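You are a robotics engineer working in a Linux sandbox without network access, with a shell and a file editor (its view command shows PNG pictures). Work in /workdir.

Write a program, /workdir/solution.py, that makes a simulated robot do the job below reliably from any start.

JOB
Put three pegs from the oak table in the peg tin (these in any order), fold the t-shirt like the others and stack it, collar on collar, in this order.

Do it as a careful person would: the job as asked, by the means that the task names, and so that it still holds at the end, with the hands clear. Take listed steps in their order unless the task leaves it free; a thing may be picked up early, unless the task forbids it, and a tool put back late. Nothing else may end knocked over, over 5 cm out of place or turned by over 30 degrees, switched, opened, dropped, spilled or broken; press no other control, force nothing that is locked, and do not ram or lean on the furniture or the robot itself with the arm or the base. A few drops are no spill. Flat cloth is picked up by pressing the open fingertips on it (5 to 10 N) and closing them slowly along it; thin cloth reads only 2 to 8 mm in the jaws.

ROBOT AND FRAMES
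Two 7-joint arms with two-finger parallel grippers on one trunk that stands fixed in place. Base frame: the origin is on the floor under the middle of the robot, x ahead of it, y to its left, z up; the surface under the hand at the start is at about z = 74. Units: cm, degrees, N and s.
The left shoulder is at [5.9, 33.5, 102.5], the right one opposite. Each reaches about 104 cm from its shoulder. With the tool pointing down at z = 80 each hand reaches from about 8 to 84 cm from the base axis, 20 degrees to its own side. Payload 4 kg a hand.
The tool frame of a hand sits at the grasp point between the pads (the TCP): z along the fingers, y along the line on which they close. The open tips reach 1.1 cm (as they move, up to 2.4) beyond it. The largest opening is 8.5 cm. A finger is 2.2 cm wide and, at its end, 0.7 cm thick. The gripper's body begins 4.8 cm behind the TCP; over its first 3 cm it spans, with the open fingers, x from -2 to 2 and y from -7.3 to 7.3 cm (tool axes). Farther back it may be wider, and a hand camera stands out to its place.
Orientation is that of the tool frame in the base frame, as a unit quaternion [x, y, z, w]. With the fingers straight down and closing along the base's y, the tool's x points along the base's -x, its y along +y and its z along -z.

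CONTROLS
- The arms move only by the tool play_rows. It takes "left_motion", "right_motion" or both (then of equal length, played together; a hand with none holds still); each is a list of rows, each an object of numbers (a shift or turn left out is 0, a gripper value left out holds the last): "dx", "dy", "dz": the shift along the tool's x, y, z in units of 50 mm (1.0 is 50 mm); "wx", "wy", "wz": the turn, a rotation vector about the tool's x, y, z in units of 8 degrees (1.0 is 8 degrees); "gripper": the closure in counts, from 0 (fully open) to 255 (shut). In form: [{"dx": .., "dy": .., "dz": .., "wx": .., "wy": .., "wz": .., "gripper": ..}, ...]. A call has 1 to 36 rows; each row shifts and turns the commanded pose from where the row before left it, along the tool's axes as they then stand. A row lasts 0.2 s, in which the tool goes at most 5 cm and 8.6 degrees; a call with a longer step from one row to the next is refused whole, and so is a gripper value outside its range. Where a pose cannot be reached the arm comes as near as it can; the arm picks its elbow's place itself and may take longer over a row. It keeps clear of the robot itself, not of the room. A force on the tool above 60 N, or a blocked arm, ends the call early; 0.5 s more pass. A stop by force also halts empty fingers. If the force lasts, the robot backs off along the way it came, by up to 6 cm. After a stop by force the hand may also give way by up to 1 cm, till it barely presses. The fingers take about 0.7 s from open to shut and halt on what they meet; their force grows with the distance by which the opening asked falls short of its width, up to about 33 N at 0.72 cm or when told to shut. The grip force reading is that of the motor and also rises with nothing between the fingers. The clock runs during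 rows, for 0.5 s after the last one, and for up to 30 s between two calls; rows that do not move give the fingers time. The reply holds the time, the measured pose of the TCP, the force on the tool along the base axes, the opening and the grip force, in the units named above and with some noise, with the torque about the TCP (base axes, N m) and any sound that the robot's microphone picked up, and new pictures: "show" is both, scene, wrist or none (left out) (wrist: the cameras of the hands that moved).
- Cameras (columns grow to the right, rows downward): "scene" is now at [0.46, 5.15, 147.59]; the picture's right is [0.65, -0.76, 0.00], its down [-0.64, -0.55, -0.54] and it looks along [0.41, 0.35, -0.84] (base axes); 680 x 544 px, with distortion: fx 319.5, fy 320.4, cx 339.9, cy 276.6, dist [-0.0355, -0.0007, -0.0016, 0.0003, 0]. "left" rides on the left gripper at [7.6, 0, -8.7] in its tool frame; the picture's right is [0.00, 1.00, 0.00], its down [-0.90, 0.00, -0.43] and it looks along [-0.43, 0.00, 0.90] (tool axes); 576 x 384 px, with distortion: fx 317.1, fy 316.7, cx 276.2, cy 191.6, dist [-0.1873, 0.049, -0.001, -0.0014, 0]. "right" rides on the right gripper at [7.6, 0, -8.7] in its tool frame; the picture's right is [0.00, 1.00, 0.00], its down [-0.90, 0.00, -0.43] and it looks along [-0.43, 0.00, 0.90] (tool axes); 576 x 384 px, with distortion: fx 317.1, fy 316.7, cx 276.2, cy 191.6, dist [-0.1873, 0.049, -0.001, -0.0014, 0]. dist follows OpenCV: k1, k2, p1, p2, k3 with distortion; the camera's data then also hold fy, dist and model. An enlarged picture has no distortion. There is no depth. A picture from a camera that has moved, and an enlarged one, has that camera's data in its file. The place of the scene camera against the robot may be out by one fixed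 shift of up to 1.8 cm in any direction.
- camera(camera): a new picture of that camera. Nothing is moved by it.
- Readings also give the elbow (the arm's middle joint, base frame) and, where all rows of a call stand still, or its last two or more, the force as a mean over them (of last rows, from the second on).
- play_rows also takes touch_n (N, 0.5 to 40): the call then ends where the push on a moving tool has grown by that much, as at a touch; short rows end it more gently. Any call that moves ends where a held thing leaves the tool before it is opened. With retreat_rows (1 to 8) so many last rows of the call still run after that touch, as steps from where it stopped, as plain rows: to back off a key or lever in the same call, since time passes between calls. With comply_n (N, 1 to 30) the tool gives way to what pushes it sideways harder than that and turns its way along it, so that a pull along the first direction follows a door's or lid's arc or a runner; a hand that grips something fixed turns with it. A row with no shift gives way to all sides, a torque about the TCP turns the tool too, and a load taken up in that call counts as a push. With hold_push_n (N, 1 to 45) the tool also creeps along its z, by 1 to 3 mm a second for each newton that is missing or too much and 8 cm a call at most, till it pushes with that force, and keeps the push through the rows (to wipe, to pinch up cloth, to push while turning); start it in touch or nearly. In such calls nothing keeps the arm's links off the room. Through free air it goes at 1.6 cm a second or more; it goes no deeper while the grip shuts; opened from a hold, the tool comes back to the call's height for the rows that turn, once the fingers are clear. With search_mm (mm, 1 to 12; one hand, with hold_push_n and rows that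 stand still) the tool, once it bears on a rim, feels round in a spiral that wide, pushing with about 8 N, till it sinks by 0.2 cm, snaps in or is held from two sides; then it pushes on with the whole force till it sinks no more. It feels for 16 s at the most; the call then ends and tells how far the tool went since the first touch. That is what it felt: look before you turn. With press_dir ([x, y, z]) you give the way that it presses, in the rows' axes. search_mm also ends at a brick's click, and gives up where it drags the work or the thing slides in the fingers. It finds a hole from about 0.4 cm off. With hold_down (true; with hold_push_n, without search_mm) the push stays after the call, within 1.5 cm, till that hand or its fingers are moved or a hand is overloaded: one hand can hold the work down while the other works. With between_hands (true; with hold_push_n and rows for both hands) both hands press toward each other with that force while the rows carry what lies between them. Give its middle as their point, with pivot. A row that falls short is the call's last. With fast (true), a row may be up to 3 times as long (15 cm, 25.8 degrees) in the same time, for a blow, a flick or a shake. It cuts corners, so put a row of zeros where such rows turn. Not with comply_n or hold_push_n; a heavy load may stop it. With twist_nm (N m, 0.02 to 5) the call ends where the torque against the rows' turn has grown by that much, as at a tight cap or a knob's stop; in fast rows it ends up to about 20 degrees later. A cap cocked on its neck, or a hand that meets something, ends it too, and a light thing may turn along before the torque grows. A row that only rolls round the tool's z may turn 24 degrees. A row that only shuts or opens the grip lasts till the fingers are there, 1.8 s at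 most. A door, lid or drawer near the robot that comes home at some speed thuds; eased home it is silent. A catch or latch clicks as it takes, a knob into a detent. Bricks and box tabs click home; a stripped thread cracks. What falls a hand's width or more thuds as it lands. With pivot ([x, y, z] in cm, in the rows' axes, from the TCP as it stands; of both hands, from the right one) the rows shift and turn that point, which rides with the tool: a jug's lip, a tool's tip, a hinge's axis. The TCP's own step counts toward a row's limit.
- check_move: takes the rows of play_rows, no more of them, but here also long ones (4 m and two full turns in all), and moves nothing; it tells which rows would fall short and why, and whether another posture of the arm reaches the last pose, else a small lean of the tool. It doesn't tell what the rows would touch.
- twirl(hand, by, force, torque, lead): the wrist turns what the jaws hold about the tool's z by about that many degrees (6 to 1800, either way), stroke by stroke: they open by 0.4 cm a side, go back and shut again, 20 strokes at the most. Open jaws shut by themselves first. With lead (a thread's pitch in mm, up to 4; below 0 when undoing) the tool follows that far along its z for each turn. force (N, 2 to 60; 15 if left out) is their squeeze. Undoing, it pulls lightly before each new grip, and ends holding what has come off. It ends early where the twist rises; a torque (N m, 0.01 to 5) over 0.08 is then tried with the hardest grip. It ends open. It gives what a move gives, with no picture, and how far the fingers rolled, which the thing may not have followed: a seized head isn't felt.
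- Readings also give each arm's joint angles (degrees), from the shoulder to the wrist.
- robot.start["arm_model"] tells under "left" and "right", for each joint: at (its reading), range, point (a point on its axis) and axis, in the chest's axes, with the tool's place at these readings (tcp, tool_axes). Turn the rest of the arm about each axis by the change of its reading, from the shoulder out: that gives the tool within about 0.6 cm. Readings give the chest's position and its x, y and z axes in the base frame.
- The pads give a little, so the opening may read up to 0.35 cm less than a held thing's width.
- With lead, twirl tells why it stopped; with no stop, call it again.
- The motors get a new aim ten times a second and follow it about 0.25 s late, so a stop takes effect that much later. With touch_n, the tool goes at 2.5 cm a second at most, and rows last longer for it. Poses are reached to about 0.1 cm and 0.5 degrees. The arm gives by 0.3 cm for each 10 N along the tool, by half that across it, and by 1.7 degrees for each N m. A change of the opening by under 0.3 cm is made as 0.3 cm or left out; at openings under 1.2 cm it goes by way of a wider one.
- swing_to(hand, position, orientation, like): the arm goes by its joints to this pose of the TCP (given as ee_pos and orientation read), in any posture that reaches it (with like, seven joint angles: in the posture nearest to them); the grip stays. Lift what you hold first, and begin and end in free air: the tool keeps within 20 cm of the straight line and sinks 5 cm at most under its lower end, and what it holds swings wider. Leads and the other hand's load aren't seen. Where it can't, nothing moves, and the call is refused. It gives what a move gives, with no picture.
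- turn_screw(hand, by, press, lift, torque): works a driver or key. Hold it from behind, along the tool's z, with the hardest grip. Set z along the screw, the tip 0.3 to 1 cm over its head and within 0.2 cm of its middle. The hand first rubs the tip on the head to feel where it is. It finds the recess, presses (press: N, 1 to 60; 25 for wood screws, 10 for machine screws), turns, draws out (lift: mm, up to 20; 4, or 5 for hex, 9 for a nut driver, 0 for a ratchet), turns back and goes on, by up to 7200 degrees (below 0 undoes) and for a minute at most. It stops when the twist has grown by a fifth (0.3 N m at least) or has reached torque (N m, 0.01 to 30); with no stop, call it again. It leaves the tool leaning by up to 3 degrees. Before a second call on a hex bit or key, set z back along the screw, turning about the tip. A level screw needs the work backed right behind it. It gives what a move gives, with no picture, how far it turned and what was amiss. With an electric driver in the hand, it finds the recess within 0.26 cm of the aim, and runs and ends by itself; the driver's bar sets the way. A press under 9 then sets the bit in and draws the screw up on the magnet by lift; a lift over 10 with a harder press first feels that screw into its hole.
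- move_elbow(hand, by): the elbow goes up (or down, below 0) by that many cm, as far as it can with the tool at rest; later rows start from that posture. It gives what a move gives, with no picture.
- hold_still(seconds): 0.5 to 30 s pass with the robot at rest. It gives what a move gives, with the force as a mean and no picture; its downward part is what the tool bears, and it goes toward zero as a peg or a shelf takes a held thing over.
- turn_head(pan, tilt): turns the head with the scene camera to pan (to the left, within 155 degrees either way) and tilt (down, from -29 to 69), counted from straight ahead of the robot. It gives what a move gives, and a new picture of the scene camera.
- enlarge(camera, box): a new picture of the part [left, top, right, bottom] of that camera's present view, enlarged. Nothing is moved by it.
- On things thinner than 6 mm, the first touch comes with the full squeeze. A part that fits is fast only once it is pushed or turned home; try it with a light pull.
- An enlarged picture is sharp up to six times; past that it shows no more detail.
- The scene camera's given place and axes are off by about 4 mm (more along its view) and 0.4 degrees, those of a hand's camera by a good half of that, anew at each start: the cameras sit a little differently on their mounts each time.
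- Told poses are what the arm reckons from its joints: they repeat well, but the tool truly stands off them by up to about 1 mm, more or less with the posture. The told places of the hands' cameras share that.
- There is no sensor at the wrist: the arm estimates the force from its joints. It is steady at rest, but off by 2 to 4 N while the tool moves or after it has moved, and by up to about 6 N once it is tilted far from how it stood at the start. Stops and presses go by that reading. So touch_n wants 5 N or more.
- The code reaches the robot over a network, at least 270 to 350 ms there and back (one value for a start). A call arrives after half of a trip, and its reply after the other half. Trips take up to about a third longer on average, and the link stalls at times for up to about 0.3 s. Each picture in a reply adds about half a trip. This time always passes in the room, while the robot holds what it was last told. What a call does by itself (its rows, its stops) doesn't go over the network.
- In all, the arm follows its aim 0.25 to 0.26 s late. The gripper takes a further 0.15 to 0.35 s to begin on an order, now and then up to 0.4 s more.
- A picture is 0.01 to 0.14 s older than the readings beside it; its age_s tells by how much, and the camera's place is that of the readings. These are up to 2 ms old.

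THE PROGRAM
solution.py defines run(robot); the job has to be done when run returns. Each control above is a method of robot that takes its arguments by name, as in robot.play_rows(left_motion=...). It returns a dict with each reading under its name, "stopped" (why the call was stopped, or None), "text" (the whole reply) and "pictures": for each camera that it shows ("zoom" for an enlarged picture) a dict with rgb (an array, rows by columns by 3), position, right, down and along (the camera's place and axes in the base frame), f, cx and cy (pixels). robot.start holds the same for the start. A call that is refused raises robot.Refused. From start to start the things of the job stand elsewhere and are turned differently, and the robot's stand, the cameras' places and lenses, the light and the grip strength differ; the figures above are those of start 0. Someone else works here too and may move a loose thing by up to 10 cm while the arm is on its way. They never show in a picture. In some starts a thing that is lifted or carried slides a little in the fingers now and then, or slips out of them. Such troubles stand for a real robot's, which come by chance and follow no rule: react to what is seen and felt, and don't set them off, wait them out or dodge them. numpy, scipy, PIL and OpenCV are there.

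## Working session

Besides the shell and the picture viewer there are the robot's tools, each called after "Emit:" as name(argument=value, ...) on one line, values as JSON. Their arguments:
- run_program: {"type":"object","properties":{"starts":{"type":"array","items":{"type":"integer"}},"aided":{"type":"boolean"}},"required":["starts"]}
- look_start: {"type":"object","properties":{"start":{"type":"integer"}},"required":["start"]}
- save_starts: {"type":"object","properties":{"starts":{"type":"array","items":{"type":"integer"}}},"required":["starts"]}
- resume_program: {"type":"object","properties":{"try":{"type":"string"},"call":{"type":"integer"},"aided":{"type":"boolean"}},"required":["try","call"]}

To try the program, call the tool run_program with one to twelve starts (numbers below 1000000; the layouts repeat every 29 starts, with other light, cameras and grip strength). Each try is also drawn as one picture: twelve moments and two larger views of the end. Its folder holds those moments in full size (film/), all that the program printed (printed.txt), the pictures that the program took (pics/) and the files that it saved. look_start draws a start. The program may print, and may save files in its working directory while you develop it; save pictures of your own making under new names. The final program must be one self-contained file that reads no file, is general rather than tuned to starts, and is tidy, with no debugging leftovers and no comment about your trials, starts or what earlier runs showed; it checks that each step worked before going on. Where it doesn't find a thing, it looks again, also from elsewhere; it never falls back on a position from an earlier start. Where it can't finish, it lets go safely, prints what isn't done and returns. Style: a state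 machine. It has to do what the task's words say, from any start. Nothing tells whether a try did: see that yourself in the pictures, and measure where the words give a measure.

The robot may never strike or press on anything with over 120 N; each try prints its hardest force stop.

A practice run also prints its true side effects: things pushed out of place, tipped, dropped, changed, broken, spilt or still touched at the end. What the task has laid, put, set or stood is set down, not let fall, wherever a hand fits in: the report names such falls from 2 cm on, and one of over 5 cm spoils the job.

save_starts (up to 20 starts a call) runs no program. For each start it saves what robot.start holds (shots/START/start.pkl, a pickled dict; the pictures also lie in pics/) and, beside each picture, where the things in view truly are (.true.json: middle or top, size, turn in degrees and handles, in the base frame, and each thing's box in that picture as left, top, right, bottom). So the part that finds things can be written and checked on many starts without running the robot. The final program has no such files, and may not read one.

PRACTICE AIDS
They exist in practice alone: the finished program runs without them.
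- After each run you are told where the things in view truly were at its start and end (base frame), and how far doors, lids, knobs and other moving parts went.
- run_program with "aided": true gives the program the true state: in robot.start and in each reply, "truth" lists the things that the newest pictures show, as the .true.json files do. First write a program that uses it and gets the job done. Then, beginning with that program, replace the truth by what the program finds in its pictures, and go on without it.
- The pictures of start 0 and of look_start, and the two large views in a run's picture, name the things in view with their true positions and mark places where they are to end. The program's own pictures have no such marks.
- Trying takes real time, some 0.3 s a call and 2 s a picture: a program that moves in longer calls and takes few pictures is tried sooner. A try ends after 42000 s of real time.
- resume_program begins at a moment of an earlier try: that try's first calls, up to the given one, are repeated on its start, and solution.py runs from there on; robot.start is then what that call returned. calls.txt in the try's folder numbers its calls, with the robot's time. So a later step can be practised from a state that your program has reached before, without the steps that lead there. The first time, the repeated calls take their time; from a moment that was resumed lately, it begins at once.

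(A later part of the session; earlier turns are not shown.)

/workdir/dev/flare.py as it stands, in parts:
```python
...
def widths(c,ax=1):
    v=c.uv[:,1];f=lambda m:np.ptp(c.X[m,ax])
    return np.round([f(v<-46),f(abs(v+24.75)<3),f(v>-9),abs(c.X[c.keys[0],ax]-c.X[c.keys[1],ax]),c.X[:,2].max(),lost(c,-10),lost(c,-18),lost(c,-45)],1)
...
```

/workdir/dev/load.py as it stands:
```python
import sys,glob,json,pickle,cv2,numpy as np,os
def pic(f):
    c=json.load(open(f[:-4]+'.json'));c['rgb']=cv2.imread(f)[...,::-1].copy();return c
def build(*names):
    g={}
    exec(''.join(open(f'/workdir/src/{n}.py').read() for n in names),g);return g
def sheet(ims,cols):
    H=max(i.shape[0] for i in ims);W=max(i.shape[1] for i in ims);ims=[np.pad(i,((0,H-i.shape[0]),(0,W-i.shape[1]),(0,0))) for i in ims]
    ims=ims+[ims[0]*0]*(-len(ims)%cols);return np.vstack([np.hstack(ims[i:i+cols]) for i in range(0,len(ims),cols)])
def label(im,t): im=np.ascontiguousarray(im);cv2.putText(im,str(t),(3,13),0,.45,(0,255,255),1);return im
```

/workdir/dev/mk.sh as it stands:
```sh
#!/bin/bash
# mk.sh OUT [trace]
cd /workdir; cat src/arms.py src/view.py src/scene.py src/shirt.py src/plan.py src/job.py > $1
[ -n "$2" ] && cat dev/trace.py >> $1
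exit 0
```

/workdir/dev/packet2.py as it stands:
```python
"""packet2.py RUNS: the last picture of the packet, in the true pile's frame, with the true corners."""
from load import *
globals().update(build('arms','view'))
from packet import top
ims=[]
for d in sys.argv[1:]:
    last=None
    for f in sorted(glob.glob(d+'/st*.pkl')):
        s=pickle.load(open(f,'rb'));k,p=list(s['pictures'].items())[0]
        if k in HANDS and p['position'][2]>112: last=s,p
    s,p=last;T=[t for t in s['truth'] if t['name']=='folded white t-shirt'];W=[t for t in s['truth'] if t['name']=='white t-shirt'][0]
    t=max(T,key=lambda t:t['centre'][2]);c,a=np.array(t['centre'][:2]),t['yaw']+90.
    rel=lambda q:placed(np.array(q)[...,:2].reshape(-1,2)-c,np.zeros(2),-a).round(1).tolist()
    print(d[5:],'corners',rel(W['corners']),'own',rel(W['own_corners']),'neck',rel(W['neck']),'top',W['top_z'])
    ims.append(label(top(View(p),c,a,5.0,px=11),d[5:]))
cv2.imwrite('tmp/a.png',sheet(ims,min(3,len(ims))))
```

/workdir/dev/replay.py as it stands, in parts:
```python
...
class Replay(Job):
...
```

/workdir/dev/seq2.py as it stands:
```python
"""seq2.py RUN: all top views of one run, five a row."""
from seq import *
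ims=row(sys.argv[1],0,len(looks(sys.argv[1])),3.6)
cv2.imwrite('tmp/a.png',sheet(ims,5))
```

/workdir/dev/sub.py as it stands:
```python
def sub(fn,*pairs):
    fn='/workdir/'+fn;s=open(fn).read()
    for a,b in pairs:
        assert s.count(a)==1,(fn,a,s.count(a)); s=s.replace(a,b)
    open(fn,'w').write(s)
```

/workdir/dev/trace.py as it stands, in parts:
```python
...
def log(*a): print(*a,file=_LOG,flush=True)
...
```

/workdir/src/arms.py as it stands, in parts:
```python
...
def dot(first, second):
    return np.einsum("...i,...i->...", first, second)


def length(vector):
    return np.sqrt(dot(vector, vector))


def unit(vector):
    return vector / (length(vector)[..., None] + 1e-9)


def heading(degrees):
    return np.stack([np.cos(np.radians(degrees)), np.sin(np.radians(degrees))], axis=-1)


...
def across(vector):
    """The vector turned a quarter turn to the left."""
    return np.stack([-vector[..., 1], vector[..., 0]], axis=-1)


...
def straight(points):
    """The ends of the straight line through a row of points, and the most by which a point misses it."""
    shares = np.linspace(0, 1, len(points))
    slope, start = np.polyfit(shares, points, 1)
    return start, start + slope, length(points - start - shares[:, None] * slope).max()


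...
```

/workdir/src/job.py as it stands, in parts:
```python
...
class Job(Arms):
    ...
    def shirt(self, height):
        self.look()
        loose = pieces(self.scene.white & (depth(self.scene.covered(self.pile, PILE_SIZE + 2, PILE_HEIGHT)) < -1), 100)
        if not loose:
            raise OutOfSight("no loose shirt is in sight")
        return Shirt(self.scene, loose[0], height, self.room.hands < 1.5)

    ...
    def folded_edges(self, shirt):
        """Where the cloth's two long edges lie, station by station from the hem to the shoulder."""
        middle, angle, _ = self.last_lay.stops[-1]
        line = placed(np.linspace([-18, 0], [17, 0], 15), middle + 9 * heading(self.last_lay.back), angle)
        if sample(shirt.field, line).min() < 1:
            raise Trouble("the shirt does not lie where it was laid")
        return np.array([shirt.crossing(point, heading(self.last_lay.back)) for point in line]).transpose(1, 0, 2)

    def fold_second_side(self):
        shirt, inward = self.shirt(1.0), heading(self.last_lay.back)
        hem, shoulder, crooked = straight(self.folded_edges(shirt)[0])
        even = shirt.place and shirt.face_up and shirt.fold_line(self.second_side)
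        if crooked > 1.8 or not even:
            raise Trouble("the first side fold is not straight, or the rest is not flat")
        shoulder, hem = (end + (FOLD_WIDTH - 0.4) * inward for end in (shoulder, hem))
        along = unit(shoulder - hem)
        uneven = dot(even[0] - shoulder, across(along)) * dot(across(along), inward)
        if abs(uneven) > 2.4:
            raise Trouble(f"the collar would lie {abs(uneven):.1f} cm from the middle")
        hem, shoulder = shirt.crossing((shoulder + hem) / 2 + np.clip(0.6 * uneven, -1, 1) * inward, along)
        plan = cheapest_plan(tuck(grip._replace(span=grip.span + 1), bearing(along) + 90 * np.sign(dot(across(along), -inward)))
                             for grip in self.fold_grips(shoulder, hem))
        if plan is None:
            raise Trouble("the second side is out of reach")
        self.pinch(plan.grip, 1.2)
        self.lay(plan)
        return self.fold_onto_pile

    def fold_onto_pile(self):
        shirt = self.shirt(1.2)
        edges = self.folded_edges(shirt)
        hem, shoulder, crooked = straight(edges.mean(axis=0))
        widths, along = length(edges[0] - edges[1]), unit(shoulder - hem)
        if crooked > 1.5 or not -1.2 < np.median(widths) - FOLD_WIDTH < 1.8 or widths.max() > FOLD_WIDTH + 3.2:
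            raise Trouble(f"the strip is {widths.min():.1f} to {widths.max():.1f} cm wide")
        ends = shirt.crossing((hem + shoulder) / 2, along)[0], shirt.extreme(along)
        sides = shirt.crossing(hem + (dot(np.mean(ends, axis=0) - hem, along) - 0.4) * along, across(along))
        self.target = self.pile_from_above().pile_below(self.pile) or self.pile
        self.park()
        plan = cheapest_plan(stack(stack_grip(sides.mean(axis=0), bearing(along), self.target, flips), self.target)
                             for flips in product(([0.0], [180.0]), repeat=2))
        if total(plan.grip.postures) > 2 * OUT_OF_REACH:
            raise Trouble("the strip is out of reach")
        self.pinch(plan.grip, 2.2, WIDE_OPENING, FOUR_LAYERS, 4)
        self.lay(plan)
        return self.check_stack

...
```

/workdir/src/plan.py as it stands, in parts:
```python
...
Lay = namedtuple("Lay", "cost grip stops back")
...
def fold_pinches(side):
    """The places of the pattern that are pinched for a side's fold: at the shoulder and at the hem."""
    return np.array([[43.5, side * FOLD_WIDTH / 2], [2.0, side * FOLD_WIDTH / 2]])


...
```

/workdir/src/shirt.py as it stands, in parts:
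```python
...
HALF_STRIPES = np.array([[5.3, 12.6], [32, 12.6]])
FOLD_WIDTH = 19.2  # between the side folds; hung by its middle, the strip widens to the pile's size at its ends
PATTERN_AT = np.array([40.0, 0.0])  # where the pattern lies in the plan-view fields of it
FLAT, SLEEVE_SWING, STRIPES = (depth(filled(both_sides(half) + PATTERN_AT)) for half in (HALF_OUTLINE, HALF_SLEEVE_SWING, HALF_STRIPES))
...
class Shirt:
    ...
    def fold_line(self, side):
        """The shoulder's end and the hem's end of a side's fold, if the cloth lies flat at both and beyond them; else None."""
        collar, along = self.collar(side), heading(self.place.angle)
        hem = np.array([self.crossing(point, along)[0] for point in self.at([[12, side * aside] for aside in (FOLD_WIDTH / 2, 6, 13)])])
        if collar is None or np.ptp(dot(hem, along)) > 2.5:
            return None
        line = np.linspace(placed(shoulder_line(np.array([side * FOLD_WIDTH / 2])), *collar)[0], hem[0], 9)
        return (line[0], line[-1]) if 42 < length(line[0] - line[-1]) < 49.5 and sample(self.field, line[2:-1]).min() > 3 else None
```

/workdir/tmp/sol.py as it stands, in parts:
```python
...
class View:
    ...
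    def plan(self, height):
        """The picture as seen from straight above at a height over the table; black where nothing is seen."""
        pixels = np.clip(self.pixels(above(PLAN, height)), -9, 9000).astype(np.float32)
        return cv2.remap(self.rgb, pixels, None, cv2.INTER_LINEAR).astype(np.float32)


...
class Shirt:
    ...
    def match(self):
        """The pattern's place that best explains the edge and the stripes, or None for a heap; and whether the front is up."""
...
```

```bash
cd /workdir; cat runs/018_start36/log.txt | cut -c1-260 | tail -32; python dev/packet2.py runs/017_start36 runs/018_start36
```

```text
#3 play_rows17 ['fast'] t=347.6 real=134 l:[20.2, 76.8, 104.1] ln16 j3=-4 F[-1.0, -1.3, -0.3] o3.0 r:[20.2, -76.6, 104.0] ln16 j3=24 F[-1.0, -1.7, 1.1] o3.0 
#4 enlarge
   TRUE [[44.8, 46.7, 74.2], [37.1, 42.6, 74.2], [50.1, 10.6, 75.1], [52.7, 9.7, 75.1]] [53.8, 0.0, 74.2] 0.54 76.6
   match[] -> [[[32.0, 41.7], 288.0], '.'] 0.5s
   widths [20.9, 21.4, 21.5, 21.2, 21.1, 21.1, 20.9, 20.5, 20.5, 20.4, 20.2, 20.2, 20.2, 20.4, 20.2] crooked 0.2 0.4
#5 play_rows12 ['fast'] t=352.1 real=148 r:[40.6, -24.0, 109.0] ln24 j3=-19 F[-0.9, -0.8, 0.0] o8.51 
#6 camera
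   pile_below -> [[52.2, -21.2], 1.9] 0.0s
#7 play_rows1 ['fast'] t=354.5 real=157 r:[40.6, -24.1, 109.0] ln16 j3=-21 F[-0.1, -0.9, -0.4] o8.51 
#8 play_rows11 ['fast'] t=358.3 real=169 r:[20.1, -76.6, 104.3] ln16 j3=24 F[-0.6, -0.4, 1.5] o8.51 
== pinch ('l/r', [45.7, 21.5], 17.2, 11.3, 2.3)
#9 play_rows19 ['fast'] t=363.8 real=183 l:[51.2, 23.3, 89.3] ln16 j3=-38 F[-0.7, 0.0, -2.2] o6.99 r:[40.2, 19.7, 88.9] ln32 j3=6 F[1.8, 0.8, -0.2] o7.05 
#10 play_rows3 [] t=366.0 real=190 l:[51.4, 23.2, 76.4] ln7 j3=-26 F[-0.8, -0.3, 1.6] o6.99 r:[38.8, 19.3, 76.8] ln30 j3=13 F[-0.4, 0.6, -0.7] o7.05 
#11 play_rows5 [] t=367.9 real=226 l:[51.1, 23.2, 73.7] ln7 j3=-24 F[0.0, 0.2, 4.4] o7.05 r:[40.2, 19.9, 74.2] ln30 j3=13 F[-2.5, -0.6, 6.2] o7.09 
#12 play_rows1 [] t=368.9 real=259 l:[51.1, 23.1, 73.7] ln7 j3=-24 F[-0.1, 0.0, 6.5] o7.09 r:[40.2, 19.9, 74.2] ln30 j3=13 F[-1.8, -0.6, 6.2] o7.09 
#13 play_rows14 [] t=372.5 real=410 l:[51.4, 23.1, 74.5] ln6 j3=-24 F[0.3, -1.2, 10.9] o0.8 r:[40.1, 19.8, 74.9] ln30 j3=13 F[0.3, -1.9, 6.7] o0.76 
== lay ('cost', 4.8, 'end', [[43.3, -21.5], 91.9, 5.5], 'back', 1.9)
#14 play_rows21 [] t=378.7 real=639 l:[67.7, -14.9, 100.7] ln45 j3=35 F[-0.1, -2.9, 0.2] o0.76 r:[68.1, -26.1, 101.0] ln38 j3=-76 F[0.6, 0.5, 0.7] o0.72 
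#15 enlarge
   TRUE [[67.5, -15.5, 79.5], [67.9, -25.3, 78.7], [67.8, -22.8, 87.0], [66.7, -20.7, 87.6]] [69.6, -18.0, 81.0] 0.09 103.8
#16 play_rows18 [] t=384.3 real=809 l:[43.1, -15.4, 87.9] ln8 j3=12 F[0.7, -0.5, 0.2] o3.04 r:[43.8, -29.4, 87.5] ln32 j3=-71 F[0.8, -1.9, 1.1] o3.04 
== check_stack
#17 play_rows3 ['fast'] t=385.9 real=813 l:[43.1, -15.4, 88.9] ln39 j3=-7 F[-0.1, -1.2, 0.4] o3.04 r:[43.8, -29.4, 89.0] ln32 j3=-79 F[1.0, 0.0, 0.4] o3.04 
#18 play_rows18 ['fast'] t=391.1 real=827 l:[20.2, 76.7, 103.8] ln16 j3=31 F[-0.9, 0.2, -0.6] o3.04 r:[20.3, -76.8, 104.0] ln16 j3=-22 F[-2.3, -1.2, -1.0] o3.04 
#19 swing_to  t=394.1 real=835 l:[20.3, 76.7, 104.0] ln16 j3=4 F[-0.4, -1.0, 0.0] o3.04 r:[20.3, -76.8, 104.0] ln16 j3=-22 F[-0.7, -0.6, 0.3] o3.04 
#20 play_rows12 ['fast'] t=398.1 real=846 r:[40.7, -24.2, 109.2] ln24 j3=-42 F[-0.6, 0.0, 0.5] o8.51 
#21 camera
   overhangs -> [[0.8, 1.4], [-0.0, 0.7]] 0.0s
   tin [[29.7, -28.4], 87.7] pile [[52.6, -21.1], 4.5]
STACKED True
#22 play_rows1 ['fast'] t=399.6 real=850 r:[40.7, -24.2, 109.3] ln16 j3=-54 F[0.3, -1.0, 0.4] o8.51 
#23 play_rows11 ['fast'] t=403.4 real=857 r:[20.1, -76.6, 103.9] ln16 j3=-21 F[1.0, -0.8, 1.9] o8.51 
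017_start36 corners [[-10.8, -8.7], [12.0, -10.0], [12.2, 8.2], [-10.6, 10.7]] own [[11.8, 4.2], [12.0, -9.2], [3.7, -1.9], [2.0, 0.1]] neck [[9.1, -0.7]] top 82.4
018_start36 corners [[-11.4, 10.2], [-11.3, -8.8], [10.6, -11.1], [10.4, 11.1]] own [[10.0, 4.2], [10.6, -11.1], [4.3, -3.0], [3.0, -0.2]] neck [[11.0, 2.0]] top 82.0
```

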